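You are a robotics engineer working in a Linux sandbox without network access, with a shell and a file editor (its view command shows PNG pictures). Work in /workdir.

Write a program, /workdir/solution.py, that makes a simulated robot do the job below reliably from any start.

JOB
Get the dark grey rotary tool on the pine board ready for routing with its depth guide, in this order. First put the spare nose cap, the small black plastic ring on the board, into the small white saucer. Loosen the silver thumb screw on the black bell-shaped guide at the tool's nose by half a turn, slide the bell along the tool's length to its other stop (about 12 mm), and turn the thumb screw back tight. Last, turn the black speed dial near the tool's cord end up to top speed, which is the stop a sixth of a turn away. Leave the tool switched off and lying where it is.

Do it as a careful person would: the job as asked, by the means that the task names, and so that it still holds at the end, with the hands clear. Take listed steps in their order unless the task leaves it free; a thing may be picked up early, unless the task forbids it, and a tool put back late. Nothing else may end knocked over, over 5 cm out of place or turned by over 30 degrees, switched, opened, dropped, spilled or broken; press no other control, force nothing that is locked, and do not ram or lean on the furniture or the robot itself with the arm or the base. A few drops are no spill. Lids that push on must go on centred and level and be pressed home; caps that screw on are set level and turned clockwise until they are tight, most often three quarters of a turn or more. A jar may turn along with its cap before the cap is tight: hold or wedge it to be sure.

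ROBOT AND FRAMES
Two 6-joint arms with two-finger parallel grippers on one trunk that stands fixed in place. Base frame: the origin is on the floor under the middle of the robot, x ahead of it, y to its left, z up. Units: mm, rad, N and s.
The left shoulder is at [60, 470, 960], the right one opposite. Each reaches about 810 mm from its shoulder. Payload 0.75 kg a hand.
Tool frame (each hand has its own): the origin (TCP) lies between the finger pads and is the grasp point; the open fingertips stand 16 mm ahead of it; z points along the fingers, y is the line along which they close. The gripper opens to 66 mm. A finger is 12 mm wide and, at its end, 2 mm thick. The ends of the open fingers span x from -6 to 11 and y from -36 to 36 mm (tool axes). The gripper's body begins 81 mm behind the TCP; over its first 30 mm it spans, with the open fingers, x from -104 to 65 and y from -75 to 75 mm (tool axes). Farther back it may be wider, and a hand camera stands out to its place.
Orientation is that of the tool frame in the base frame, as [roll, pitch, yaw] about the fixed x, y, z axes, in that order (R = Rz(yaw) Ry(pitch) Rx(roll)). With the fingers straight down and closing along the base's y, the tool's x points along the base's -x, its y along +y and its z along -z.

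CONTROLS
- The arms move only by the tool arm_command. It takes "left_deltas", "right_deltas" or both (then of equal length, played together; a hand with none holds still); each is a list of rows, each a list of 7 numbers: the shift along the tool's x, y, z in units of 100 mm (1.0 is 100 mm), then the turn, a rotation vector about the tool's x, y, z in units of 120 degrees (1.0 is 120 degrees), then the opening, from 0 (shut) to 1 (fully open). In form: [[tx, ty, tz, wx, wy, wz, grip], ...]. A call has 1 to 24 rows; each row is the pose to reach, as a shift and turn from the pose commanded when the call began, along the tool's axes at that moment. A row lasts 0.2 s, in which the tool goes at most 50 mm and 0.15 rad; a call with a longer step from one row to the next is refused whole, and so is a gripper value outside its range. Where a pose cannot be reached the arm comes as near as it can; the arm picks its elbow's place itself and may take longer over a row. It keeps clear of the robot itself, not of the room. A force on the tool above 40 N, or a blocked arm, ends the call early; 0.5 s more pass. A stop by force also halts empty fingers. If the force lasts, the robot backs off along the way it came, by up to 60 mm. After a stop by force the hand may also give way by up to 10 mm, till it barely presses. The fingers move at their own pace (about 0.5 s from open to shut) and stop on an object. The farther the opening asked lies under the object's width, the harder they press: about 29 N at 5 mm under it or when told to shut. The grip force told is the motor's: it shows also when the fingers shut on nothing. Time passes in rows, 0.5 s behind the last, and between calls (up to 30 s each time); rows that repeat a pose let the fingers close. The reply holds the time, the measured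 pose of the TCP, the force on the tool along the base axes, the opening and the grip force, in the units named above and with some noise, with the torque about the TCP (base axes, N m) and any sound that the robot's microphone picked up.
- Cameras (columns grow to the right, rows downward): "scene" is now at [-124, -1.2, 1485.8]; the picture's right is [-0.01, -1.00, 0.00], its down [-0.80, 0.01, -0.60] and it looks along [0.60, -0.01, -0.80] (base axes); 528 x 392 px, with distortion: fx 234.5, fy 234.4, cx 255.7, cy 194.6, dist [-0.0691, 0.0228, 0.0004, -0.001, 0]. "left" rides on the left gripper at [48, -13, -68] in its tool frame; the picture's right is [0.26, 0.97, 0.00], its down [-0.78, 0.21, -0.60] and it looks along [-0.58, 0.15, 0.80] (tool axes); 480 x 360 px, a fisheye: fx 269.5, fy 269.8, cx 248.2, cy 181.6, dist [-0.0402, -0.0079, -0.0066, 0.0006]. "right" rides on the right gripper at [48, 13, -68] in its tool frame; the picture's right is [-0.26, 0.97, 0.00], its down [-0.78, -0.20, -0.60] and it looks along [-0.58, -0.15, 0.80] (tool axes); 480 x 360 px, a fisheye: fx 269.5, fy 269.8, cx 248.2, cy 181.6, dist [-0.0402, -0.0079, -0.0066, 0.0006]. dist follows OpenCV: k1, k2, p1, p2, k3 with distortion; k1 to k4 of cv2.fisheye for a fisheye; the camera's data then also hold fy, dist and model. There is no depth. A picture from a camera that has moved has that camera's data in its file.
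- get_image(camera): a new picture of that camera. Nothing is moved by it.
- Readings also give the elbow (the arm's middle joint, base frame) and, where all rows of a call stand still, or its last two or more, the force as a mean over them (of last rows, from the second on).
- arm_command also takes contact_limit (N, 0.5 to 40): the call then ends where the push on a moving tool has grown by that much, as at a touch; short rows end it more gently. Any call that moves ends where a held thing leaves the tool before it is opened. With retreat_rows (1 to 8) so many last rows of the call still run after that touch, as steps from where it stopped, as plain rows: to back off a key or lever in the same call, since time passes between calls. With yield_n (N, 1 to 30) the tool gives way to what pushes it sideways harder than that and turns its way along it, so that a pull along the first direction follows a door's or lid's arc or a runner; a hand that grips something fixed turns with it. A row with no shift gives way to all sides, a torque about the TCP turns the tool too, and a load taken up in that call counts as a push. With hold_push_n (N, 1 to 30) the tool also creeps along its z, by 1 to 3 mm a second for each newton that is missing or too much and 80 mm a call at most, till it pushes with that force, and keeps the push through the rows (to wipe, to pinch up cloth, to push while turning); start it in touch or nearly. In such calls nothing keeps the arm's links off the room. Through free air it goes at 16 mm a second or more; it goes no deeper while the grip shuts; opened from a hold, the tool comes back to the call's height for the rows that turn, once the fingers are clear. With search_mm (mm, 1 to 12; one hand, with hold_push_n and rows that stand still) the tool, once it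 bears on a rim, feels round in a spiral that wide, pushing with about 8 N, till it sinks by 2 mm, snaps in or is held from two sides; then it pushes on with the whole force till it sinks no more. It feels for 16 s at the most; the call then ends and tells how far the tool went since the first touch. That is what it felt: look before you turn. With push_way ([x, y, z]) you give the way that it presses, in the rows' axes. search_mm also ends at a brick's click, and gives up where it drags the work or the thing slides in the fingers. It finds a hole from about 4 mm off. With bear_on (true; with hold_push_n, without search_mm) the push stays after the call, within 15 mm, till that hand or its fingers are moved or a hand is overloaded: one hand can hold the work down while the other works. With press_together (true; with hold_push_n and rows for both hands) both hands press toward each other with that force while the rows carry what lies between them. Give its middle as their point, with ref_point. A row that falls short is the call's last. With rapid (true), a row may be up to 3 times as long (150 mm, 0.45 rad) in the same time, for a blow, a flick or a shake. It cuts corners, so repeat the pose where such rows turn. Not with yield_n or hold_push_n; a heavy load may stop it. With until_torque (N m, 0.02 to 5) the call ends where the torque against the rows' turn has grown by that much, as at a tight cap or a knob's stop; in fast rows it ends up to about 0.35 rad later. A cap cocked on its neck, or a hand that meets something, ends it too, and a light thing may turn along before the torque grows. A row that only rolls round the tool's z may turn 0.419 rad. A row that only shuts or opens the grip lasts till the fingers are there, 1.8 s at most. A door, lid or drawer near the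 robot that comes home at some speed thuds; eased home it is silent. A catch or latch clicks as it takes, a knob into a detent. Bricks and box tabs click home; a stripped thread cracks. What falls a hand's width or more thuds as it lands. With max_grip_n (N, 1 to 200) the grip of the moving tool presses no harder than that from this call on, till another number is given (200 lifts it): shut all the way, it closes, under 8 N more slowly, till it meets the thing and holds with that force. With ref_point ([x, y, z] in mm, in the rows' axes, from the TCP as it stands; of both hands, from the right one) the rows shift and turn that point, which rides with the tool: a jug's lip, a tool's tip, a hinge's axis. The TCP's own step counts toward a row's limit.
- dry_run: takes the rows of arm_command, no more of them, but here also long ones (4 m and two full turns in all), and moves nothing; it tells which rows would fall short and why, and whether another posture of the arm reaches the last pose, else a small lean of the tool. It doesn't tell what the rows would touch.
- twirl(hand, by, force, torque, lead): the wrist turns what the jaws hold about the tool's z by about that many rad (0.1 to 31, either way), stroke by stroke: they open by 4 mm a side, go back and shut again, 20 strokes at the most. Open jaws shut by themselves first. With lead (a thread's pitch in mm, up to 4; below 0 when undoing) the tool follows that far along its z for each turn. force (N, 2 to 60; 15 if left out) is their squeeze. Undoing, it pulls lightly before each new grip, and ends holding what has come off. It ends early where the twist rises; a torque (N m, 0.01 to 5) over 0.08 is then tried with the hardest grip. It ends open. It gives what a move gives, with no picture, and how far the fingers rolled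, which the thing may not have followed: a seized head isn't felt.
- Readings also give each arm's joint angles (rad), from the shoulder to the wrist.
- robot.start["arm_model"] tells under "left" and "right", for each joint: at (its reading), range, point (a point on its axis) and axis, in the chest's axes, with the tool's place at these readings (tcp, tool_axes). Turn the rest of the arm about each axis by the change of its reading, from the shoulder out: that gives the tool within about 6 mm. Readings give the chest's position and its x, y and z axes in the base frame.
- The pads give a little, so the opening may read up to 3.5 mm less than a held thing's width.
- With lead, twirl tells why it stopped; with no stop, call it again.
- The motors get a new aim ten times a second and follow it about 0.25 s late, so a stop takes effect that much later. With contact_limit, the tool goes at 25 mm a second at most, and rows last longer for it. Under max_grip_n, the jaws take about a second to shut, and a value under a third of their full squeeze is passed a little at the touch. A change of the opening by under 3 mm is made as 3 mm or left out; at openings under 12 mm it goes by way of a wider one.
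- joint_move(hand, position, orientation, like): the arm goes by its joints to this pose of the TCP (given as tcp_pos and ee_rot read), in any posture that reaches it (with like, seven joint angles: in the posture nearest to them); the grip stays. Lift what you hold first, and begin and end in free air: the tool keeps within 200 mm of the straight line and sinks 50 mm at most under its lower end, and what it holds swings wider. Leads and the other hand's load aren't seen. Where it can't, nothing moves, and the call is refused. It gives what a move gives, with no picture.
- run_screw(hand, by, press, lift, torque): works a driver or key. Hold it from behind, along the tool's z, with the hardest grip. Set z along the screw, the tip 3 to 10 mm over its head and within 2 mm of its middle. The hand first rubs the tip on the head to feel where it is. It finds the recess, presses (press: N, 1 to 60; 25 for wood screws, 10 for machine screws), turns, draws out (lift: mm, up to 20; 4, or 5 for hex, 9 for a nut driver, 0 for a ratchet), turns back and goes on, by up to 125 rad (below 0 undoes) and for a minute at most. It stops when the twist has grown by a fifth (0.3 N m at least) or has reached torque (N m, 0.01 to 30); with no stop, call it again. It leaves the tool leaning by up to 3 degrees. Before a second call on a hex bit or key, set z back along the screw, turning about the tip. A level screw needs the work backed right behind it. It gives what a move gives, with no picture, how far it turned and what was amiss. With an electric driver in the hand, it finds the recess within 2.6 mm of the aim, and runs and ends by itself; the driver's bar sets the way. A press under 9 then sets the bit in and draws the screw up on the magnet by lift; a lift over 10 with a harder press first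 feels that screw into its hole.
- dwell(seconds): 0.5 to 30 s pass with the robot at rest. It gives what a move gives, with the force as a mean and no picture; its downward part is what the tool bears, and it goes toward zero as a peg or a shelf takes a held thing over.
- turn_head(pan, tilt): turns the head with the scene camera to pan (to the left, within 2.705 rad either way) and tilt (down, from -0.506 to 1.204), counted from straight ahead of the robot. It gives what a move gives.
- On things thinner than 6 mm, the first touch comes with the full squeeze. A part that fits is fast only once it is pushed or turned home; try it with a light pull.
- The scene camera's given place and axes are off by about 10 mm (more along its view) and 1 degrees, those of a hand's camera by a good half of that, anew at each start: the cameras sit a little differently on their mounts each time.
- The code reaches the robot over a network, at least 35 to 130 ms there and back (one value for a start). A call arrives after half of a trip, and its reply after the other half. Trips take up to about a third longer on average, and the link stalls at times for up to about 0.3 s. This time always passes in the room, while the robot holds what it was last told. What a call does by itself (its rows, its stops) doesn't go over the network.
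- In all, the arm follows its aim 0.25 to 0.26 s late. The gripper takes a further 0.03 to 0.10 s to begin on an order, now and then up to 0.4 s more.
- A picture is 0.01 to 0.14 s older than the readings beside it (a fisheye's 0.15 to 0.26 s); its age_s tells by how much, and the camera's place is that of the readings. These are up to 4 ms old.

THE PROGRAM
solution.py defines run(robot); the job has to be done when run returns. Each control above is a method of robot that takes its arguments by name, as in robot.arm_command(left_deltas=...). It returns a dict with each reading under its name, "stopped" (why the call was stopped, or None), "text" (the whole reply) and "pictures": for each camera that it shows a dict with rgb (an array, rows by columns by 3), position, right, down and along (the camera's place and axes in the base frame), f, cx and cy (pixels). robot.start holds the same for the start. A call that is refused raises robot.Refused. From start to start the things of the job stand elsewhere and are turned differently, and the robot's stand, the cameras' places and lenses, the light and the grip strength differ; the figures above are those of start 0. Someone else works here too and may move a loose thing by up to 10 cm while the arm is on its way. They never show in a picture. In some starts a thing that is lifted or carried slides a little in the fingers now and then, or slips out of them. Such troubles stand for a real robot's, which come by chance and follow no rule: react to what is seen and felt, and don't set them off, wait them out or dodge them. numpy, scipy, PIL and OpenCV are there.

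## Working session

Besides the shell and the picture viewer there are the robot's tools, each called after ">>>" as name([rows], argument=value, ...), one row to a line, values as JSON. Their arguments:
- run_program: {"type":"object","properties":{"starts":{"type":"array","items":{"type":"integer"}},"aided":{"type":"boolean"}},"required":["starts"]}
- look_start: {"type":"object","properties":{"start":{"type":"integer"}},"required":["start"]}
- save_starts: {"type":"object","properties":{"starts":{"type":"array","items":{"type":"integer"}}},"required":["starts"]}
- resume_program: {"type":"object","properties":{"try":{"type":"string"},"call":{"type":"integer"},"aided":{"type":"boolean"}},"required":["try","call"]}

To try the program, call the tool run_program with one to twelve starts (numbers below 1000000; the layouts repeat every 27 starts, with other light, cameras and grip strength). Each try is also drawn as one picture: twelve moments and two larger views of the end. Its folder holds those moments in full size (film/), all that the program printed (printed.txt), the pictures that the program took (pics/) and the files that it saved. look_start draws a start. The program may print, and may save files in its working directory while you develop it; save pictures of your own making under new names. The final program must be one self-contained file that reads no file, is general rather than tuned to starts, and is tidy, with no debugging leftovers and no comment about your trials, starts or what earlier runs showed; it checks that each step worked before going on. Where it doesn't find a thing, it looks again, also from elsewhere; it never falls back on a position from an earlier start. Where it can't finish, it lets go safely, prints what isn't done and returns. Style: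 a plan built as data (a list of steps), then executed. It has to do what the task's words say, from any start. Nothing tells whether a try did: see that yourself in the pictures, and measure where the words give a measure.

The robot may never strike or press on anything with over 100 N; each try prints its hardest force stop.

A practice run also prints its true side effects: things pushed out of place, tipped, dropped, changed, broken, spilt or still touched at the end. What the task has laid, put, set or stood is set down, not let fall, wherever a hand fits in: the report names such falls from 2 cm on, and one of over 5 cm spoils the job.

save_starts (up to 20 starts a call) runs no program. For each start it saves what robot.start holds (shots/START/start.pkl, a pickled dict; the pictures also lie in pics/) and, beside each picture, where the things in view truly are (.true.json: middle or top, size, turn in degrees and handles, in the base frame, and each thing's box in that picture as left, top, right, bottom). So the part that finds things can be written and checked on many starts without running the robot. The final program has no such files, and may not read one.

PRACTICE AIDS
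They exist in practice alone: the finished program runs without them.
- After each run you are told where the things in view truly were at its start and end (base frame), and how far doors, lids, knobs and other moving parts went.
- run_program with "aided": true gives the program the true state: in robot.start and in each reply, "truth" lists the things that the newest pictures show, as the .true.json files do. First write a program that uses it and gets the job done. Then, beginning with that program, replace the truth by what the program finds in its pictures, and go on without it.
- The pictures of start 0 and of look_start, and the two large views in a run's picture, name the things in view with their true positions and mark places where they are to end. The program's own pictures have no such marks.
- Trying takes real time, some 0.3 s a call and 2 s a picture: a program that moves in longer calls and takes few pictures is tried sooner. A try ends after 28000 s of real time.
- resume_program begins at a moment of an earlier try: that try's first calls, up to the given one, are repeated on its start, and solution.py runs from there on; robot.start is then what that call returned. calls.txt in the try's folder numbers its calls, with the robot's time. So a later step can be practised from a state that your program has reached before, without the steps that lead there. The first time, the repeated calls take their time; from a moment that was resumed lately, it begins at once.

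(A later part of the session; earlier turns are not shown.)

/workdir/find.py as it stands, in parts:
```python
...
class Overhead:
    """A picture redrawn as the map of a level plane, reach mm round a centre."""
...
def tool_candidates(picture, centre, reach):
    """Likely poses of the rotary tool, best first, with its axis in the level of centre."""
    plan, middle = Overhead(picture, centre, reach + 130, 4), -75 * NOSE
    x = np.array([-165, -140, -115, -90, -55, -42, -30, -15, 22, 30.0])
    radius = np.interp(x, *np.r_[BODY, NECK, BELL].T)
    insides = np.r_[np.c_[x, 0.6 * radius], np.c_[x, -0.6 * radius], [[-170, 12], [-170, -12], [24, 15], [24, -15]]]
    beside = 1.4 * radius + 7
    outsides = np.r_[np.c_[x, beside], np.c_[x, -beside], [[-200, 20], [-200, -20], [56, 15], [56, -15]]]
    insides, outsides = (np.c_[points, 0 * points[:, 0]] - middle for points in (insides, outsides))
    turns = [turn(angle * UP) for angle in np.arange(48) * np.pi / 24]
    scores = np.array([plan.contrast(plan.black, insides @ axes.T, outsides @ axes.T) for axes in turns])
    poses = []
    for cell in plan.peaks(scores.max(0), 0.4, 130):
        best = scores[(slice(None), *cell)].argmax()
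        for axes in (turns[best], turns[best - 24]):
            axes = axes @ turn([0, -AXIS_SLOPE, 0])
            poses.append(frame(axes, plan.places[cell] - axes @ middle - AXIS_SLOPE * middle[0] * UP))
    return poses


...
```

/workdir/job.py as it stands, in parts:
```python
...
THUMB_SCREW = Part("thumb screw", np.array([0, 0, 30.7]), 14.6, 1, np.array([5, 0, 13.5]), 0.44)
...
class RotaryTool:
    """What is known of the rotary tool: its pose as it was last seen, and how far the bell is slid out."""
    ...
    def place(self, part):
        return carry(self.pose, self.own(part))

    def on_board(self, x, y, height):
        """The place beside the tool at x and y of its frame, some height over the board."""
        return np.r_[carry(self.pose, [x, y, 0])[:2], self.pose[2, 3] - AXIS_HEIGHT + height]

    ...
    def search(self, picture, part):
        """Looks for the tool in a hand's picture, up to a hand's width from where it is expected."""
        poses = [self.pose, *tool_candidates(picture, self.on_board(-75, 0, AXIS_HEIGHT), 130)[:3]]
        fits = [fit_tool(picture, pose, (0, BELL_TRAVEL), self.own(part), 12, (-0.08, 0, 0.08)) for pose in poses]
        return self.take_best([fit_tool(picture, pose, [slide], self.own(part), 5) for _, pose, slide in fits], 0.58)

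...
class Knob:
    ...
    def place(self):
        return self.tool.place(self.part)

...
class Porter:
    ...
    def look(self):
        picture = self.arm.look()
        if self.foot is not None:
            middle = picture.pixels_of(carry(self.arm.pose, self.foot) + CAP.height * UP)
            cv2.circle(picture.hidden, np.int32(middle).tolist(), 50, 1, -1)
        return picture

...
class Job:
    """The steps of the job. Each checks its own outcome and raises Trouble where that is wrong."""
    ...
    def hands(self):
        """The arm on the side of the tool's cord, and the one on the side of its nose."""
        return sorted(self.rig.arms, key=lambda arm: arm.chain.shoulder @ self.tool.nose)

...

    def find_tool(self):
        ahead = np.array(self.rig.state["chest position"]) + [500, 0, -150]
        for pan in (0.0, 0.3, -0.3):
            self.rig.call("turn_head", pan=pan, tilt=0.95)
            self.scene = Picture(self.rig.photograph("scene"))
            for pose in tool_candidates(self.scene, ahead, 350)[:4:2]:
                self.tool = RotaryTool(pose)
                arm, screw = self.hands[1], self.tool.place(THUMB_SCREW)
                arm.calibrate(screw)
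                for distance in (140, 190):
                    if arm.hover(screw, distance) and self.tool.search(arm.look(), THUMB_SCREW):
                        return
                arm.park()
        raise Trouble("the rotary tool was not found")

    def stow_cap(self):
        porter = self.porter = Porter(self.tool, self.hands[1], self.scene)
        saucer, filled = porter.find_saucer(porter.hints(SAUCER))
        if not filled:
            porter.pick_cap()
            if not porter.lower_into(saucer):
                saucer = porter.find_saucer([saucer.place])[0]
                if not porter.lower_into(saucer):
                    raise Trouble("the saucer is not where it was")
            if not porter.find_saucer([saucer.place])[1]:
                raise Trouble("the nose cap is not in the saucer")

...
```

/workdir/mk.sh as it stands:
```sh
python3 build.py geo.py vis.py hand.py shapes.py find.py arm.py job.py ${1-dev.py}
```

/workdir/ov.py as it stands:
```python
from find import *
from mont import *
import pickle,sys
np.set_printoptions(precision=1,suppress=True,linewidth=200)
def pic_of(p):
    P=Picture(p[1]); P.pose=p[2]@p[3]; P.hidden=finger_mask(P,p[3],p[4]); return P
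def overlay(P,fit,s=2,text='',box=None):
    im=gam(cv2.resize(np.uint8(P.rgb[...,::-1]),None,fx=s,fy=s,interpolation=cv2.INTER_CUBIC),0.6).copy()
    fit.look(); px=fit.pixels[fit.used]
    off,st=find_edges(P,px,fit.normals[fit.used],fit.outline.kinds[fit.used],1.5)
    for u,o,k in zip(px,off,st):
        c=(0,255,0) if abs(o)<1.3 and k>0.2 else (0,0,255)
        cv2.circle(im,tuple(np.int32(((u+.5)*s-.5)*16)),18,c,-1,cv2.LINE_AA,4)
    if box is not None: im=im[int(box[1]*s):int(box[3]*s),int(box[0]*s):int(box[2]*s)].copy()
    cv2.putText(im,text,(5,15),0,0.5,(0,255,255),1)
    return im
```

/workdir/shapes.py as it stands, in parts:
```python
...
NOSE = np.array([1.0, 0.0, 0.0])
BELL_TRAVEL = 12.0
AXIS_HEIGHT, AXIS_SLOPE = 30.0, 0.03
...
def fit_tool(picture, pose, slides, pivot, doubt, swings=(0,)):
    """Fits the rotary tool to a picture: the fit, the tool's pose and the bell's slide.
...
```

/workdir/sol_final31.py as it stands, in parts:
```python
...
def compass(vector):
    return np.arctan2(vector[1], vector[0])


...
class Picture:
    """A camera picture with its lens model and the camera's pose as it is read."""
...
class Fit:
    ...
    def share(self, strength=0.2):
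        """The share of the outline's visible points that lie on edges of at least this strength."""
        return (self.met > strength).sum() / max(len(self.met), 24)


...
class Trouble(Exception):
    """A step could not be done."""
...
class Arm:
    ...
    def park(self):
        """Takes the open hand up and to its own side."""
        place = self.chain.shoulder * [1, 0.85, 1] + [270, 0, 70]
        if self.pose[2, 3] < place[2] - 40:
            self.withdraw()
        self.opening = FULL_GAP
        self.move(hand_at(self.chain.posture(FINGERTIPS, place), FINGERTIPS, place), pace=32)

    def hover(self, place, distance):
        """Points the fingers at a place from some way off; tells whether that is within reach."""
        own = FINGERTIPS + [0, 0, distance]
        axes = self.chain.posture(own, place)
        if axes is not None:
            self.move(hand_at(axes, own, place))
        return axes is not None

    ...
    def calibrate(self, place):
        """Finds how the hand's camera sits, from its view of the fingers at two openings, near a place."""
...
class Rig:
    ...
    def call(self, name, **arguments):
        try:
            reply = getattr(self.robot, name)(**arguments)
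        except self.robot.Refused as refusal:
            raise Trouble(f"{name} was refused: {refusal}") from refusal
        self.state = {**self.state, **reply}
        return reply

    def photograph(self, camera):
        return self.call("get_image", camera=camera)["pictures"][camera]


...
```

```bash
cd /workdir && cat t_sc2.py && cat shapes.py | sed -n 1,156p && cat last.sh && ls runs | tail -5 && ls shots | tr '\n' ' '
```

```text
from ov import *
from job import *
import json,glob,find
from multiprocessing import Pool
def load(f):
    d=json.load(open(f[:-4]+'.json')); d['rgb']=cv2.imread(f)[...,::-1]; return Picture(d)
L={1:(460,77),21:(460,77),24:(460,77),5:(460,27),20:(460,27),7:(510,77),10:(510,77),17:(560,27),**{k:(510,-23) for k in (2,6,8,13,18,23)}}
def one(r):
    f=sorted(glob.glob(r+'/pics/*_scene.png'))[1]; s=np.array(L.get(int(r.split('start')[1])%27,(510,27)))
    P=load(f); c=tool_candidates(P,np.array([500,0,810.]),350)[:2]
    if c[0][1,0]>0: c=c[::-1]; rev='REV'
    else: rev='   '
    fs=[fit_tool(P,p,[0],-75*NOSE,4) for p in c]
    t=RotaryTool(frame(c[0][:3,:3],[*s,809]))
    caps=CAP.candidates(P,t.on_board(-40,0,CAP.height),300)
    return '%s %s %.2f %.2f err %s caps %s'%(r[5:],rev,fs[0][0].share(),fs[1][0].share(),(c[0][:2,3]-s).round(),' '.join('(%d,%d)'%tuple(x[:2]-s-[55,-103]) for x in caps))
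if __name__=='__main__':
    print('\n'.join(Pool(2).map(one,sys.argv[1:])))
from hand import *

# The rotary tool's own frame: x along its axis toward the nose, z toward the side with the
# controls, the origin on the axis under the thumb screw while the bell is at its rear stop.
NOSE = np.array([1.0, 0.0, 0.0])
BELL_TRAVEL = 12.0
AXIS_HEIGHT, AXIS_SLOPE = 30.0, 0.03
# Profiles and lines round the axis: x, radius.
BODY = np.array([[-182.4, 9.0], [-178.4, 18.1], [-172.4, 22.6], [-162, 24.6], [-150, 25.2], [-135, 25.7], [-120, 25.6],
                 [-105, 25.5], [-90, 25.1], [-80, 24.3], [-70, 23.0], [-60, 19.6], [-50, 17.5], [-39, 16.5]])
NECK = np.array([[-37, 15.8], [-19, 15.4], [-18, 16.6], [-9.6, 16.8]])
BELL = np.array([[-9.1, 18.5], [8.1, 18.9], [29.9, 28.1], [30, 32.0], [34.1, 31.5]])
SEAMS = np.array([[-37.9, 16.2], [-18.5, 16.3], [-9.6, 15.6]])
STRIPE_RING, BELL_MOUTH = np.array([-80.3, 24.5]), np.array([34.1, 21.8])
# Upright round controls: x, radius, foot, top, chamfer.
SCREW = np.array([0, 7.3, 27.0, 32.7, 0.0])
BUTTON = np.array([-29.5, 4.1, 15, 18.9])
DIAL = np.array([-147.4, 10.7, 22.6, 34.4, 0.85])
# Level rectangles: front, back, half width, height. The switch is the one at "off".
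SWITCH, BOSS = np.array([-103.9, -120.6, 7.0, 26.4]), np.array([12.6, -7.1, 5.7, 23.7])
DIAL_MARK = np.array([[-130.5, 0, 24.6], [-134.5, 0, 24.6]])
# The orange border of the label on each flank, from corner to corner: x, angle from the top.
LABEL = np.array([[-141.7, 1.8], [-141.7, 1.2], [-88.6, 1.2], [-88.6, 1.8]])


def inside_tool(points, slide):
    x, y, z = np.moveaxis(points, -1, 0)
    body = np.interp(x, *np.r_[[[-210, 4], [-183, 7]], BODY, NECK, [[-7, 14], [8, 14]]].T, left=0, right=0)
    inside = np.hypot(y, z) < np.maximum(body, np.interp(x - slide, *BELL.T, left=0, right=0))
    for along, (centre, radius, _, top, _) in ((x - slide, SCREW), (x, DIAL)):
        inside |= (np.hypot(along - centre, y) < radius) & (z > 0) & (z < top)
    return inside


def add_contour(outline, eye, points, ways, outward):
    """Adds points of a dark thing's contour, with their ways turned so that the inside is opposite to outward."""
    flip = (np.cross(ways, eye - points) * outward).sum(1, keepdims=True) < 0
    outline.add(DARK, points, np.where(flip, -ways, ways))


def add_flanks(outline, eye, profile, count):
    """The two sides, as seen from the eye, of a body turned about the x axis."""
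    share = (np.arange(count)[:, None, None] + 0.5) / count
    run = np.diff(profile, axis=0)
    x, radius = (profile[:-1] + share * run).reshape(-1, 2).T
    slope = np.tile(run[:, 1] / run[:, 0], count)
    half = np.arccos(np.clip((radius - slope * (x - eye[0])) / np.hypot(*eye[1:]), -1, 1))
    for angle in np.arctan2(eye[2], eye[1]) + np.array([-half, half]):
        out = np.c_[0 * x, np.cos(angle), np.sin(angle)]
        add_contour(outline, eye, x[:, None] * NOSE + radius[:, None] * out, unit(NOSE + slope[:, None] * out), out)


def add_labels(outline, eye):
    for first, last, count in zip(LABEL, LABEL[1:], (4, 12, 4)):
        x, angle = np.linspace(first, last, 2 * count + 1).T
        for side in (-1, 1):
            out = np.c_[0 * x, side * np.sin(angle), np.cos(angle)]
            points = x[:, None] * NOSE + np.interp(x, *BODY.T)[:, None] * out
            facing = (unit(eye - points) * out).sum(1) > 0.3
            outline.add(STRIPE, points[1::2], unit(points[2::2] - points[:-1:2]), facing[1::2])


def add_knob(outline, eye, x, radius, foot, top, chamfer):
    near = compass_rose(32) @ unit(eye - [x, 0, top]) > 0.15
    outline.circle(EITHER, [x, 0, top], radius - chamfer, 32, near)
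    outline.circle(EITHER, [x, 0, top - chamfer], radius, 32, ~near)
    outline.circle(EITHER, [x, 0, foot], radius, 24)


def add_rectangle(outline, kind, front, back, half, height):
    corners = [(front, half, height), (back, half, height), (back, -half, height), (front, -half, height)]
    for k in range(4):
        outline.line(kind, corners[k - 1], corners[k], 5)


def tool_outline(eye, slide):
    """The rotary tool's edges as seen from a point in its own frame, with the bell slid out by slide."""
    outline, bell = Outline(), BELL + [slide, 0]
    for profile, count in ((BODY, 3), (NECK[:2], 5), (NECK[2:], 2)):
        add_flanks(outline, eye, profile, count)
    add_flanks(outline, eye, bell[:3], 5)
    out = np.roll(compass_rose(40), 1, axis=1)
    ways, near = np.cross(NOSE, out), out @ unit(eye * [0, 1, 1]) > 0.55
    for x, radius in bell[3:]:
        add_contour(outline, eye, x * NOSE + radius * out, ways, out)
    contours = sum(len(part[0]) for part in outline.parts)
    rings = [(STRIPE, STRIPE_RING, near), *((EITHER, ring, near) for ring in (*SEAMS, bell[0], bell[-1])),
             (EITHER, BELL_MOUTH + [slide, 0], eye[0] > BELL_MOUTH[0] + 25)]
    for kind, (x, radius), seen in rings:
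        outline.add(kind, x * NOSE + radius * out, ways, seen)
    add_knob(outline, eye, SCREW[0] + slide, *SCREW[1:])
    add_knob(outline, eye, *DIAL)
    outline.circle(WHITE, [BUTTON[0], 0, BUTTON[3]], BUTTON[1], 12)
    outline.line(STRIPE, *DIAL_MARK, 4)
    add_labels(outline, eye)
    add_rectangle(outline, ORANGE, *SWITCH)
    add_rectangle(outline, EITHER, *BOSS + [slide, slide, 0, 0])
    outline.close()

    def in_sight():
        sight = unit(eye - outline.points)
        spots = outline.points + 0.7 * unit(np.cross(outline.ways, sight))
        spots[contours:] = outline.points[contours:] + 0.3 * UP
        steps = np.r_[-np.arange(1, 60, 2.5), np.arange(2, 60, 2.5)]
        blocked = inside_tool(spots[:, None] + steps[:, None] * sight[:, None], slide)
        blocked[contours:, steps < 0] = False
        return outline.seen & ~blocked.any(1)

    outline.in_sight = in_sight
    return outline


def shifted_view(view, pivot, x):
    """A thing's pose in the camera's frame, turned by x[3:6] about a point of it and shifted by x[:3]."""
    return frame(origin=x[:3]) @ view @ frame(turn(x[3:6]), pivot) @ frame(origin=-pivot)


def fit_tool(picture, pose, slides, pivot, doubt, swings=(0,)):
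    """Fits the rotary tool to a picture: the fit, the tool's pose and the bell's slide.

    The pose is guessed to within doubt (mm) at pivot; each of slides and swings is tried at three distances.
    """
    view = invert(picture.pose) @ pose

    def model(x):
        moved = shifted_view(view, pivot, x)
        return moved, tool_outline(invert(moved)[:3, 3], x[6])

    across = np.linspace(-2 * doubt, 2 * doubt, int(3 * doubt) | 1)
    spread = [doubt] * 3 + [min(0.007 * doubt, 0.06)] * 3 + [2]
    fits = [Fit(picture, model, [0] * 5 + [swing, slide], spread).search(grid(across, across, [depth]))
            for swing in swings for slide in slides for depth in (-doubt, 0, doubt)]
    reaches = (12, 8, 6, 4) * (doubt > 4) + (5, 3, 2, 1.5)
    fit = max((fit.refine(reaches) for fit in sorted(fits, key=lambda fit: -fit.score)[:5]), key=Fit.share)
    return fit, picture.pose @ model(fit.x)[0], np.clip(fit.x[6], 0, BELL_TRAVEL)


def dial_face(picture, pose):
    """The pale figures on top of the speed dial, redrawn as seen from straight above."""
    steps = np.arange(-12, 12.1, 0.25)
    places = grid(steps, steps, [0]).reshape(len(steps), -1, 3)
    pixels = picture.pixels_of(carry(pose, places + [DIAL[0], 0, DIAL[3]]))
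    face = np.log(picture.sample(picture.grey, pixels) + 10)
    figures = cv2.morphologyEx(face, cv2.MORPH_TOPHAT, np.ones((9, 9), np.uint8))
    figures = np.minimum(figures, np.percentile(figures, 95)) * (np.linalg.norm(places, axis=-1) < DIAL[1] - 1.2)
    return np.float32(figures - cv2.GaussianBlur(figures, (0, 0), 5))


def face_turn(before, after):
    """By how much a face has turned counter-clockwise, or None where the two do not match."""
    middle, matches = (len(before) - 1) / 2, {}
    for degrees in range(-20, 100, 2):
        turned = cv2.warpAffine(before, cv2.getRotationMatrix2D((middle, middle), degrees, 1), before.shape)
        matches[degrees] = cv2.matchTemplate(after, turned[10:-10, 10:-10], cv2.TM_CCOEFF_NORMED).max()
    best = max(matches, key=matches.get)
    return np.radians(best) if matches[best] > 0.45 else None
# usage: last.sh [grep pattern]  - printed.txt of the newest run
d=$(ls -d runs/* | sort | tail -${2:-1})
for r in $d; do echo "== $r"; grep -v '^$' $r/printed.txt | grep -E "${1:-.}" | cut -c1-${3:-170}; done
031_start115
031_start116
031_start117
031_start118
031_start119
0 1 10 11 12 13 14 15 16 17 18 19 2 20 21 22 23 24 25 26 27 28 3 4 5 54 6 7 8 9 
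```

```bash
cd /workdir && cat vis.py hand.py geo.py && cat dev.py
```

```text
from geo import *


class Picture:
    """A camera picture with its lens model and the camera's pose as it is read."""

    def __init__(self, data):
        self.rgb = np.asarray(data["rgb"], np.float32)
        self.focal = np.array([data["f"], data["fy"]])
        self.centre = np.array([data["cx"], data["cy"]])
        self.dist = np.asarray(data["dist"], float)
        self.fisheye = data["model"] == "fisheye"
        axes = Rotation.from_matrix(np.c_[data["right"], data["down"], data["along"]])
        self.pose = frame(axes.as_matrix(), data["position"])
        self.size = np.array(self.rgb.shape[1::-1])
        self.hidden = np.zeros(self.rgb.shape[:2], np.uint8)
        smooth = cv2.GaussianBlur(self.rgb, (0, 0), 0.7)
        self.red, self.blue, self.grey = smooth[..., 0].copy(), smooth[..., 2].copy(), smooth.mean(2)
        self.warmth = (smooth[..., 0] - smooth[..., 2]) / (self.grey + 20)

    def project(self, points):
        """Pixels of points given in the camera's frame."""
        xy, depth, k = points[..., :2], points[..., 2:], self.dist
        if self.fisheye:
            radius = np.linalg.norm(xy, axis=-1, keepdims=True) + 1e-9
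            angle = np.minimum(np.arctan2(radius, depth), 1.35)
            flat = xy / radius * angle * np.polyval([k[3], k[2], k[1], k[0], 1], angle ** 2)
        else:
            flat = xy / np.maximum(depth, 1.0)
            r2 = np.minimum((flat ** 2).sum(-1, keepdims=True), 4.0)
            skew = np.array([k[3], k[2]])
            flat = flat * (np.polyval([k[4], k[1], k[0], 1], r2) + 2 * (flat @ skew)[..., None]) + r2 * skew
        return flat * self.focal + self.centre

    def pixels_of(self, points):
        """Pixels of points given in the base frame."""
        return self.project(carry(invert(self.pose), points))

    def shows(self, pixels, margin=4):
        inside = ((pixels > margin) & (pixels < self.size - 1 - margin)).all(-1)
        inside &= self.sample(self.hidden, pixels) == 0
        if self.fisheye:
            inside &= np.linalg.norm(pixels - self.centre, axis=-1) < 262 - margin
        return inside

    @staticmethod
    def sample(image, pixels):
        rows = pixels.reshape(len(pixels), -1, 2).astype(np.float32)
        values = cv2.remap(image, rows, None, cv2.INTER_LINEAR, borderMode=cv2.BORDER_REPLICATE)
        return values.reshape(pixels.shape[:-1] + image.shape[2:])


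DARK, WHITE, EITHER, ORANGE, STRIPE = range(5)


class Outline:
    """Points on a thing's edges: where they are, the edge's way, and what is inside it."""

    def __init__(self):
        self.parts = []

    def add(self, kind, points, ways, seen=True):
        count = len(points)
        self.parts.append((points, np.broadcast_to(ways, (count, 3)), np.full(count, kind), np.full(count, seen)))

    def line(self, kind, a, b, count):
        a, b = np.array(a, float), np.array(b, float)
        self.add(kind, a + (b - a) * (np.arange(count)[:, None] + 0.5) / count, unit(b - a))

    def circle(self, kind, centre, radius, count, seen=True):
        """A level circle, seen from above."""
        out = compass_rose(count)
        self.add(kind, np.asarray(centre) + radius * out, np.cross(UP, out), seen)

    def close(self):
        self.points, self.ways, self.kinds, self.seen = map(np.concatenate, zip(*self.parts))
        return self

    def in_sight(self):
        return self.seen


def in_picture(picture, view, outline):
    """Pixels and outward normals of an outline; the inside lies left of the edge's way."""
    pixels = picture.project(carry(view, outline.points))
    way = unit(picture.project(carry(view, outline.points + 0.1 * outline.ways)) - pixels)
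    return pixels, np.c_[-way[:, 1], way[:, 0]]


def edge_response(picture, spots, normals, kind):
    normal = normals[:, None]
    along = normal[..., ::-1] * [1, -1]

    def at(image, offset):
        return sum(picture.sample(image, spots + offset * normal + s * along) for s in (-1.2, 1.2)) / 2

    def step(image):
        return 4 * (at(image, 1.0) - at(image, -1.0)) / ((at(image, 3.0) + at(image, -3.0)) / 2 + 20)

    def cooling():
        return 4 * (at(picture.warmth, -1.5) - at(picture.warmth, 1.5))

    if kind == DARK:
        return step(picture.red)
    if kind == WHITE:
        return np.maximum(-step(picture.blue), -cooling())
    if kind == EITHER:
        return np.maximum(abs(step(picture.red)), abs(step(picture.blue)))
    if kind == ORANGE:
        return cooling()
    return 2 * (2 * at(picture.warmth, 0) - at(picture.warmth, -4) - at(picture.warmth, 4))


def edge_strength(picture, spots, normals, kinds):
    """How well each spot (points x candidates x 2) looks like its kind of edge; about 1 is clear."""
    strength = np.zeros(spots.shape[:2])
    for kind in set(kinds):
        chosen = kinds == kind
        strength[chosen] = edge_response(picture, spots[chosen], normals[chosen], kind)
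    return np.maximum(strength, 0)


def find_edges(picture, pixels, normals, kinds, reach):
    """Offset along each normal of the best edge near it, and that edge's strength."""
    offsets = np.arange(-1.5 * reach - 1, 1.5 * reach + 1.01, 0.5)
    strength = edge_strength(picture, pixels[:, None] + offsets[:, None] * normals[:, None], normals, kinds)
    before, here, after = strength[:, :-2], strength[:, 1:-1], strength[:, 2:]
    peaks = np.tanh(here) * (here >= before) * (here > after)
    best = (peaks * np.exp(-0.5 * (offsets[1:-1] / reach) ** 2)).argmax(1)
    rows = np.arange(len(best))
    a, b, c = before[rows, best], here[rows, best], after[rows, best]
    fine = np.clip(0.25 * (a - c) / np.minimum(a - 2 * b + c, -1e-6), -0.25, 0.25)
    return offsets[best + 1] + fine, peaks[rows, best]


class Fit:
    """A model's parameters, moved till its outline lies on the edges of a picture.

    model(x) gives the thing's pose in the camera's frame and its outline.
    spread tells how far each parameter is expected to lie from its guess.
    """

    def __init__(self, picture, model, guess, spread):
        self.picture, self.model = picture, model
        self.guess, self.spread = np.array(guess, float), np.array(spread, float)
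        self.x, self.score, self.met = self.guess.copy(), 0.0, np.zeros(0)

    def look(self):
        view, self.outline = self.model(self.x)
        self.pixels, self.normals = in_picture(self.picture, view, self.outline)
        self.used = self.outline.in_sight() & self.picture.shows(self.pixels)
        return self.used.sum() >= 8

    def slopes(self, which=slice(None)):
        """Pixels of shift per spread of each parameter: points x 2 x parameters."""
        columns = []
        for step in np.diag(self.spread * 0.01)[which]:
            view, outline = self.model(self.x + step)
            columns.append((self.picture.project(carry(view, outline.points)) - self.pixels)[self.used] / 0.01)
        return np.stack(columns, -1)

    def search(self, steps, which=(0, 1, 2)):
        """Tries steps of some parameters and takes the one that meets most edges."""
        if self.look():
            which = list(which)
            shifts = self.slopes(which) @ (steps / self.spread[which]).T
            spots = self.pixels[self.used][:, None] + shifts.transpose(0, 2, 1)
            strength = edge_strength(self.picture, spots, self.normals[self.used], self.outline.kinds[self.used])
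            scores = np.tanh(strength).mean(0)
            self.x[which] += steps[scores.argmax()]
            self.score = scores.max()
        return self

    def refine(self, reaches=(6, 4, 3, 2, 2, 1.5)):
        for reach in reaches:
            if not self.look():
                return self
            normals = self.normals[self.used]
            offsets, strength = find_edges(self.picture, self.pixels[self.used], normals,
                                           self.outline.kinds[self.used], reach)
            slopes = np.einsum("ni,nip->np", normals, self.slopes())
            prior = (self.guess - self.x) / self.spread
            step = np.zeros(len(prior))
            for _ in range(4):
                miss = offsets - slopes @ step
                weight = 0.4 * strength ** 2 / (1 + (2.5 * miss / reach) ** 2) ** 2
                weighted = slopes.T * weight
                step = np.linalg.solve(weighted @ slopes + np.eye(len(prior)), weighted @ offsets + prior)
            self.x += step * self.spread
        self.met = strength * (abs(miss) < 1.3)
        return self

    def share(self, strength=0.2):
        """The share of the outline's visible points that lie on edges of at least this strength."""
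        return (self.met > strength).sum() / max(len(self.met), 24)
from vis import *

FINGER_TIP = 15.7


def nominal_mount(side):
    """The hand camera's pose in the tool frame, as it is built."""
    s = 1 if side == "left" else -1
    axes = np.array([[0.2569 * s, 0.9664, 0], [-0.7757, 0.2061 * s, -0.5965], [-0.5764, 0.1533 * s, 0.8027]])
    return frame(Rotation.from_matrix(axes.T).as_matrix(), [48, -13 * s, -68])


def finger_corners(gap, s):
    """The outline of one finger as the hand camera sees it, round its end."""
    return np.array([[19.2, 21.6, -34], [9, 1.25, FINGER_TIP], [9, -0.25, FINGER_TIP],
                     [-1, -0.25, FINGER_TIP], [-21.6, 5.15, -44]]) * [1, s, 1] + [0, s * gap / 2, 0]


def finger_outline(eye, narrow, wide):
    """The joint outline of the fingers at two openings. The inner side shows only on the one farther from the eye."""
    outline = Outline()
    for s in (-1, 1):
        w, n = finger_corners(wide, s), finger_corners(narrow, s)
        edges = [(*w[0:2], 25), (*w[2:4], 14), (0.4 * n[0] + 0.6 * n[1], n[1], 10), (*n[2:4], 8)]
        for a, b, count in edges + [(*n[3:5], 20)] * bool(s * eye[1] < 0):
            margin = 1.5 * unit(b - a)
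            outline.line(DARK, *(a + margin, b - margin)[::s], count)
    return outline.close()


def changes(first, second):
    """A picture that is dark where two pictures differ by more than their exposure and a slight shift."""
    a, b = (np.log(cv2.GaussianBlur(np.float32(shot["rgb"]), (0, 0), 0.6) + 15) for shot in (first, second))
    b -= np.median((b - a)[:120])
    near = np.ones((5, 5), np.uint8)
    beyond = np.max([np.maximum(p - cv2.dilate(q, near), cv2.erode(q, near) - p) for p, q in ((a, b), (b, a))], 0)
    alike = np.exp(-np.linalg.norm(np.maximum(beyond, 0), axis=2) / 0.3)
    return Picture({**first, "rgb": np.dstack([200 * alike] * 3)})


def fit_mount(side, shots, gaps):
    """The hand camera's pose in the tool frame, from two pictures that differ in the fingers' opening alone."""
    nominal = nominal_mount(side)
    outline = finger_outline(nominal[:3, 3], *gaps)
    fit = Fit(changes(*shots), lambda x: (invert(nominal @ nudge(x)), outline),
              np.zeros(6), [3.5, 3.5, 6, 0.007, 0.007, 0.007])
    across = np.arange(-12, 12.1, 1.0)
    fit.search(grid(across, across, np.arange(-24, 24.1, 2.0))).refine()
    return nominal @ nudge(fit.x), fit


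def finger_mask(picture, mount, gap):
    """The part of a hand camera's picture that its own fingers cover."""
    mask = np.zeros(picture.grey.shape, np.uint8)
    for s in (-1, 1):
        c = finger_corners(gap, s)
        c[0], c[4] = c[1] + 1.45 * (c[0] - c[1]), c[3] + 1.6 * (c[4] - c[3])
        edge = np.concatenate([np.linspace(a, b, 12) for a, b in zip(c, c[1:])])
        pixels = picture.project(carry(invert(mount), edge))
        border = [[pixels[-1, 0], 900], [2000 * s, 900], [2000 * s, pixels[0, 1]]]
        cv2.fillPoly(mask, [np.int32(np.r_[pixels, border])], 1)
    return cv2.dilate(mask, np.ones((9, 9), np.uint8))
"""Readies a rotary tool for routing: nose cap into the saucer, depth guide to its other stop, dial to top speed.

Things are found by fitting models of their shapes to the edges in a picture. Each hand measures its work with its
own camera as it comes closer, since the arms' readings are some millimetres off. One hand steadies the tool while
the other works on it. The steps are listed in PLAN, at the end. Lengths are in mm and angles in rad.
"""
from collections import Counter, namedtuple
from contextlib import suppress

import cv2
import numpy as np
from scipy.optimize import brentq
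from scipy.spatial.transform import Rotation

UP = np.array([0.0, 0.0, 1.0])


def unit(v):
    v = np.asarray(v, float)
    return v / (np.linalg.norm(v, axis=-1, keepdims=True) + 1e-12)


def turn(vector):
    """Rotation matrix of a rotation vector."""
    return cv2.Rodrigues(np.asarray(vector, float))[0]


def turn_vector(matrix):
    return Rotation.from_matrix(matrix).as_rotvec()


def frame(axes=np.eye(3), origin=(0, 0, 0)):
    """A 4 x 4 pose."""
    pose = np.eye(4)
    pose[:3, :3], pose[:3, 3] = axes, origin
    return pose


def invert(pose):
    return frame(pose[:3, :3].T, -pose[:3, :3].T @ pose[:3, 3])


def carry(pose, points):
    """Points given in a pose's frame, in the frame that the pose is given in."""
    return np.asarray(points, float) @ pose[:3, :3].T + pose[:3, 3]


def nudge(x):
    """The pose of a shift x[:3] and a turn x[3:6]."""
    return frame(turn(x[3:6]), x[:3])


def axes_round(way):
    """Three axes as rows, of which the last is the given way."""
    side = unit(np.cross(np.eye(3)[abs(way).argmin()], way))
    return np.array([side, np.cross(way, side), way])


def wrap(angle):
    return (angle + np.pi) % (2 * np.pi) - np.pi


def compass(vector):
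    return np.arctan2(vector[1], vector[0])


def heading(angle):
    return np.stack([np.cos(angle), np.sin(angle), 0 * angle], -1)


def compass_rose(count):
    return heading(np.arange(count) * 2 * np.pi / count)


def grid(*axes):
    return np.stack(np.meshgrid(*axes, indexing="ij"), -1).reshape(-1, len(axes))
from job import *
import pickle,time
np.set_printoptions(precision=1,suppress=True,linewidth=200)
class D: pics=[]; T={}; hist=[]; rig=None; last=None; trims=[]; keys=False
def _w(cls,name):
    def deco(f):
        old=getattr(cls,name) if cls else globals()[name]
        new=lambda *a,**k: f(old,*a,**k)
        if cls: setattr(cls,name,new)
        else: globals()[name]=new
    return deco
def tr(tag=''):
    g=lambda n,k:D.T.get(n,{}).get(k)
    ii=lambda v: v and ' '.join('%d'%x for x in v)
    print('>',tag,'t',D.rig.state['time_s'],*(['| screw',g('depth guide thumb screw','now'),ii(g('depth guide thumb screw','centre')),'bell',g('depth guide bell','now'),'dial',g('rotary tool speed dial','now'),'yaw',g('rotary tool','yaw')] if D.T else []))
@_w(Rig,'call')
def _(old,self,name,**a):
    D.rig=self; r=old(self,name,**a)
    for t in r.get('truth',[]): D.T[t['name']]=t
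    if r.get('stopped'): print('   STOPPED',name,r['stopped'])
    for k in r:
        if 'sound' in k or 'hear' in k: print('   SOUND',k,r[k],self.state['time_s'])
    if name=='get_image':
        c=a['camera']; arm={x.side:x for x in self.arms}.get(c)
        D.pics.append([c,dict(r['pictures'][c])]+([arm.pose,arm.mount,arm.gap] if arm else [None]*3)+[dict(D.T),None])
    D.hist.append((name,self.state['time_s'],[(x.pose,x.aim,x.gap,x.reading('contact_force')) for x in self.arms]))
    return r
@_w(None,'fit_mount')
def _(old,side,*a):
    m,f=old(side,*a); print('  mount',side,f.x[:3],'%.2f'%f.share(0.5)); return m,f
@_w(RotaryTool,'take_best')
def _(old,self,fits,least):
    before=self.pose; ok=old(self,fits,least); p=D.pics[-1]; p[6]=(self.pose,self.slide,before)
    D.last='%d%s sh %s sl %.1f d %.1f %.1f'%(len(D.pics)-1,p[0][0],'/'.join('%.2f'%f[0].share() for f in fits),self.slide,np.linalg.norm((self.pose-before)[:3,3]),np.degrees(np.linalg.norm(turn_vector(before[:3,:3].T@self.pose[:3,:3]))))
    print('  see',D.last,'' if ok else 'LOST'); return ok
@_w(Arm,'trim')
def _(old,self,own,place,axes,give,within):
    across=axes[:,1]; n=len(D.hist); m0=place-carry(self.pose,own); ok=old(self,own,place,axes,give,within); k=0 if self.side=='left' else 1
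    ms=np.array([m0]+[place-carry(h[2][k][0],own) for h in D.hist[n:]])@np.array([across,np.cross(UP,across),UP]).T
    D.trims.append(ms); print('  trim',ok,len(ms)-1,'elbow %.2f lean %.0f z'%(self.q[2],np.degrees(np.arccos(-self.pose[2,2]))),ms[:,2],ms[-1]); return ok
@_w(Knob,'held')
def _(old,self,slack):
    ok=old(self,slack); tr('held %s gap %.1f miss %s ang %.0f'%(ok,self.arm.gap,self.place-self.pinch,np.degrees(self.angle))); return ok
def _sg(r): return r and '%s tilt %.0f sh %.2f'%(r.place,np.degrees(np.arccos(r.axes[2,2])),r.share)
@_w(Round,'recognise')
def _(old,self,p,guesses):
    r=old(self,p,guesses); print('  meas rec',self.name,len(D.pics)-1,len(guesses),'->',_sg(r)); return r
@_w(Round,'track')
def _(old,self,p,known,doubt):
    r=old(self,p,known,doubt); print('  meas trk',self.name,len(D.pics)-1,'->',_sg(r)); return r
@_w(Overhead,'peaks')
def _(old,self,scores,least,apart):
    c=old(self,scores,least,apart); print('  peaks',len(D.pics)-1,['%.2f'%scores[x] for x in c],'max %.2f'%scores.max()); return c
@_w(Porter,'check_cap')
def _(old,self):
    print('  cap gap',self.arm.gap,'foot',carry(self.arm.pose,self.foot),'true',D.T.get('nose cap',{}).get('centre')); old(self)
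@_w(Porter,'free_twist')
def _(old,*a):
    r=old(*a); print('  twist %.2f'%r); return r
@_w(None,'face_turn')
def _(old,a,b):
    r=old(a,b); tr('face %s'%(r and np.degrees(r).round())); return r
@_w(Job,'measure_slide')
def _(old,self):
    r=old(self); tr('slide %.1f'%r); return r
def _step(s):
    def act(job):
        print('==',s.name); s.action(job); tr('end')
    return act
def _wrap_plan():
    global CLEAR
    done={}
    def conv(s):
        if s.name not in done: done[s.name]=Step(s.name,_step(s),s.tries,[conv(x) for x in s.again])
        return done[s.name]
    PLAN[:]=[conv(s) for s in PLAN]; CLEAR=PLAN[0]
_wrap_plan()
@_w(None,'run')
def _(old,robot):
    t0=time.time()
    try: old(robot)
    finally: pickle.dump((D.pics,D.trims,D.hist),open('log.pkl','wb')); print('real %.0f s'%(time.time()-t0),'\n'+'.'*2600)
```

```bash
cd /workdir && cp job.py job_v31.py && python3 - <<'E'
s=open('job.py').read()
a=s.index("    def find_tool(self):"); b=s.index("    def stow_cap(self):")
s=s[:a]+'''    def tool_guesses(self):
        """Poses of the tool that the head's picture suggests, the best fitting first."""
        poses = tool_candidates(self.scene, np.array(self.rig.state["chest position"]) + [500, 0, -150], 350)[:4]
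        return sorted(poses, key=lambda pose: -fit_tool(self.scene, pose, (0, BELL_TRAVEL), MIDDLE, 4)[0].share())

    def confirm_tool(self):
        """Measures the tool with the hand on its nose's side, which may prove to be the other one; tells if it did."""
        for _ in self.rig.arms:
            arm, screw = self.hands[1], self.tool.place(THUMB_SCREW)
            arm.calibrate(screw)
            seen = any(arm.hover(screw, way) and self.tool.search(arm.look(), THUMB_SCREW) for way in (140, 190))
            if seen and arm is self.hands[1]:
                return True
            arm.park()
            if not seen:
                break
        return False

    def find_tool(self):
        for pan in (0.0, 0.3, -0.3):
            self.rig.call("turn_head", pan=pan, tilt=0.95)
            self.scene = Picture(self.rig.photograph("scene"))
            for pose in self.tool_guesses()[:3]:
                self.tool = RotaryTool(pose)
                if self.confirm_tool():
                    return
        raise Trouble("the rotary tool was not found")

'''+s[b:]
s=s.replace("for way in (140, 190))","for way in (140, 190))").replace("arm.hover(screw, way) and self.tool.search(arm.look(), THUMB_SCREW) for way in (140, 190)","arm.hover(screw, off) and self.tool.search(arm.look(), THUMB_SCREW) for off in (140, 190)")
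s=s.replace("tool_candidates(picture, self.on_board(-75, 0, AXIS_HEIGHT), 130)","tool_candidates(picture, self.on_board(*MIDDLE[:2], AXIS_HEIGHT), 130)")
open('job.py','w').write(s)
s=open('shapes.py').read()
s=s.replace("NOSE = np.array([1.0, 0.0, 0.0])\n","NOSE = np.array([1.0, 0.0, 0.0])\nMIDDLE = -75 * NOSE\n")
open('shapes.py','w').write(s)
s=open('find.py').read()
s=s.replace("plan, middle = Overhead(picture, centre, reach + 130, 4), -75 * NOSE","plan = Overhead(picture, centre, reach + 130, 4)")
s=s.replace("- middle for points","- MIDDLE for points").replace("axes @ middle - AXIS_SLOPE * middle[0]","axes @ MIDDLE - AXIS_SLOPE * MIDDLE[0]")
open('find.py','w').write(s)
E
grep -n "middle\|MIDDLE" find.py job.py shapes.py
cat > t_sc3.py <<'E'
from ov import *
from job import *
import json,glob,time
from multiprocessing import Pool
def load(f):
    d=json.load(open(f[:-4]+'.json')); d['rgb']=cv2.imread(f)[...,::-1]; return Picture(d)
def one(r):
    f=sorted(glob.glob(r+'/pics/*_scene.png'))[1]
    class R: state={'chest position':[0,0,960.]}
    j=Job(R); j.scene=load(f); t=time.process_time(); g=j.tool_guesses()
    return '%s %.1fs %s'%(r[5:],time.process_time()-t,' | '.join('%d %d yaw %d'%(*p[:2,3],np.degrees(compass(p[:3,0]))) for p in g))
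if __name__=='__main__':
    print('\n'.join(Pool(2).map(one,sys.argv[1:])))
E
python3 t_sc3.py runs/031_* runs/030_* runs/029_* runs/028_* 2>&1 | tail -60
```

```text
find.py:46:    insides, outsides = (np.c_[points, 0 * points[:, 0]] - MIDDLE for points in (insides, outsides))
find.py:54:            poses.append(frame(axes, plan.places[cell] - axes @ MIDDLE - AXIS_SLOPE * MIDDLE[0] * UP))
job.py:51:        poses = [self.pose, *tool_candidates(picture, self.on_board(*MIDDLE[:2], AXIS_HEIGHT), 130)[:3]]
job.py:92:    def __init__(self, tool, arm, part, middle, first):
job.py:93:        """Comes to the knob at the angle first of a swing whose middle has the given twist."""
job.py:95:        self.middle = turn(-first * UP) @ tool.approach(arm, part, middle + first)
job.py:108:        return turn(axis * angle) @ turn(np.cross(UP, axis)) @ self.middle
job.py:183:            middle = picture.pixels_of(carry(self.arm.pose, self.foot) + CAP.height * UP)
job.py:184:            cv2.circle(picture.hidden, np.int32(middle).tolist(), 50, 1, -1)
job.py:280:        Leaning fingers set it beyond the middle, so that they keep clear of the near rim.
job.py:323:        return sorted(poses, key=lambda pose: -fit_tool(self.scene, pose, (0, BELL_TRAVEL), MIDDLE, 4)[0].share())
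shapes.py:6:MIDDLE = -75 * NOSE
shapes.py:152:    middle, matches = (len(before) - 1) / 2, {}
shapes.py:154:        turned = cv2.warpAffine(before, cv2.getRotationMatrix2D((middle, middle), degrees, 1), before.shape)
031_start108 2.0s 532 13 yaw -90 | 532 162 yaw 90 | 294 267 yaw -157 | 433 324 yaw 22
031_start109 2.1s 460 85 yaw -90 | 460 234 yaw 90 | 610 -253 yaw 97 | 629 -402 yaw -82
031_start110 1.2s 516 -6 yaw -90 | 516 142 yaw 90
031_start111 2.1s 500 21 yaw -90 | 500 170 yaw 90 | 266 267 yaw -157 | 405 324 yaw 22
031_start112 2.2s 492 21 yaw -90 | 492 170 yaw 90 | 654 -309 yaw 97 | 673 -458 yaw -82
031_start113 2.2s 464 25 yaw -90 | 464 174 yaw 90 | 537 169 yaw -82 | 518 318 yaw 97
031_start114 1.1s 516 -22 yaw -90 | 516 126 yaw 90
031_start115 1.1s 488 93 yaw -90 | 488 242 yaw 90
031_start116 1.2s 488 -18 yaw -90 | 488 130 yaw 90
031_start117 1.2s 516 41 yaw -90 | 516 190 yaw 90
031_start118 1.2s 560 57 yaw -90 | 560 206 yaw 90
031_start119 2.1s 496 45 yaw -90 | 266 -244 yaw -120 | 496 194 yaw 90 | 341 -115 yaw 59
030_start34 1.2s 504 53 yaw -90 | 504 202 yaw 90
030_start61 2.2s 497 113 yaw -82 | 478 262 yaw 97 | 586 -544 yaw -120 | 661 -415 yaw 59
030_start66 1.2s 520 37 yaw -90 | 520 186 yaw 90
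030_start67 2.2s 504 -26 yaw -90 | 504 122 yaw 90 | 530 383 yaw -120 | 605 512 yaw 59
030_start68 2.2s 492 21 yaw -90 | 492 170 yaw 90 | 572 545 yaw 67 | 515 406 yaw -112
030_start75 2.2s 456 93 yaw -90 | 456 242 yaw 90 | 617 -418 yaw 45 | 510 -525 yaw -135
030_start88 2.2s 532 105 yaw -90 | 532 254 yaw 90 | 693 -418 yaw 45 | 586 -525 yaw -135
030_start91 1.2s 492 69 yaw -90 | 492 218 yaw 90
030_start98 2.0s 572 25 yaw -90 | 572 174 yaw 90 | 242 251 yaw -157 | 381 308 yaw 22
029_start10 1.1s 529 85 yaw -82 | 510 234 yaw 97
029_start34 2.1s 500 53 yaw -90 | 500 202 yaw 90 | 275 -254 yaw 150 | 404 -329 yaw -30
029_start37 2.1s 492 93 yaw -90 | 492 242 yaw 90 | 673 -420 yaw 52 | 582 -539 yaw -127
029_start44 2.2s 572 29 yaw -90 | 572 178 yaw 90 | 473 348 yaw 22 | 334 291 yaw -157
029_start64 2.4s 516 77 yaw -90 | 516 226 yaw 90 | 679 -430 yaw 37 | 560 -521 yaw -142
029_start71 2.5s 544 41 yaw -90 | 544 190 yaw 90 | 432 -333 yaw -30 | 303 -258 yaw 150
029_start88 2.6s 532 105 yaw -90 | 532 254 yaw 90 | 586 -525 yaw -135 | 693 -418 yaw 45
029_start91 1.4s 492 69 yaw -90 | 492 218 yaw 90
028_start54 2.7s 492 17 yaw -90 | 492 166 yaw 90 | 605 523 yaw 52 | 514 404 yaw -127
028_start55 2.5s 448 65 yaw -90 | 448 214 yaw 90 | 604 -438 yaw 29 | 475 -513 yaw -150
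028_start56 1.3s 496 -6 yaw -90 | 496 142 yaw 90
028_start57 1.4s 516 37 yaw -90 | 516 186 yaw 90
028_start58 2.5s 516 25 yaw -90 | 516 174 yaw 90 | 295 -257 yaw -112 | 352 -118 yaw 67
028_start59 1.5s 456 21 yaw -90 | 456 170 yaw 90
028_start60 1.4s 508 -22 yaw -90 | 508 126 yaw 90
028_start61 2.5s 497 113 yaw -82 | 478 262 yaw 97 | 586 -544 yaw -120 | 661 -415 yaw 59
028_start62 2.5s 516 -22 yaw -90 | 516 126 yaw 90 | 589 -504 yaw -59 | 514 -375 yaw 119
028_start63 2.3s 504 21 yaw -90 | 504 170 yaw 90 | 208 495 yaw 14 | 63 456 yaw -165
028_start64 2.2s 516 77 yaw -90 | 516 226 yaw 90 | 679 -430 yaw 37 | 560 -521 yaw -142
028_start65 1.2s 488 33 yaw -90 | 488 182 yaw 90
```

```bash
cd /workdir && sh mk.sh '' && awk 'length>120' solution.py | wc -l && wc -l solution.py && python3 -m pyflakes solution.py 2>&1 | head; python3 -c "import solution" && cp solution.py sol_final32.py
```

```text
0
1408 solution.py
python3.13: No module named pyflakes
```

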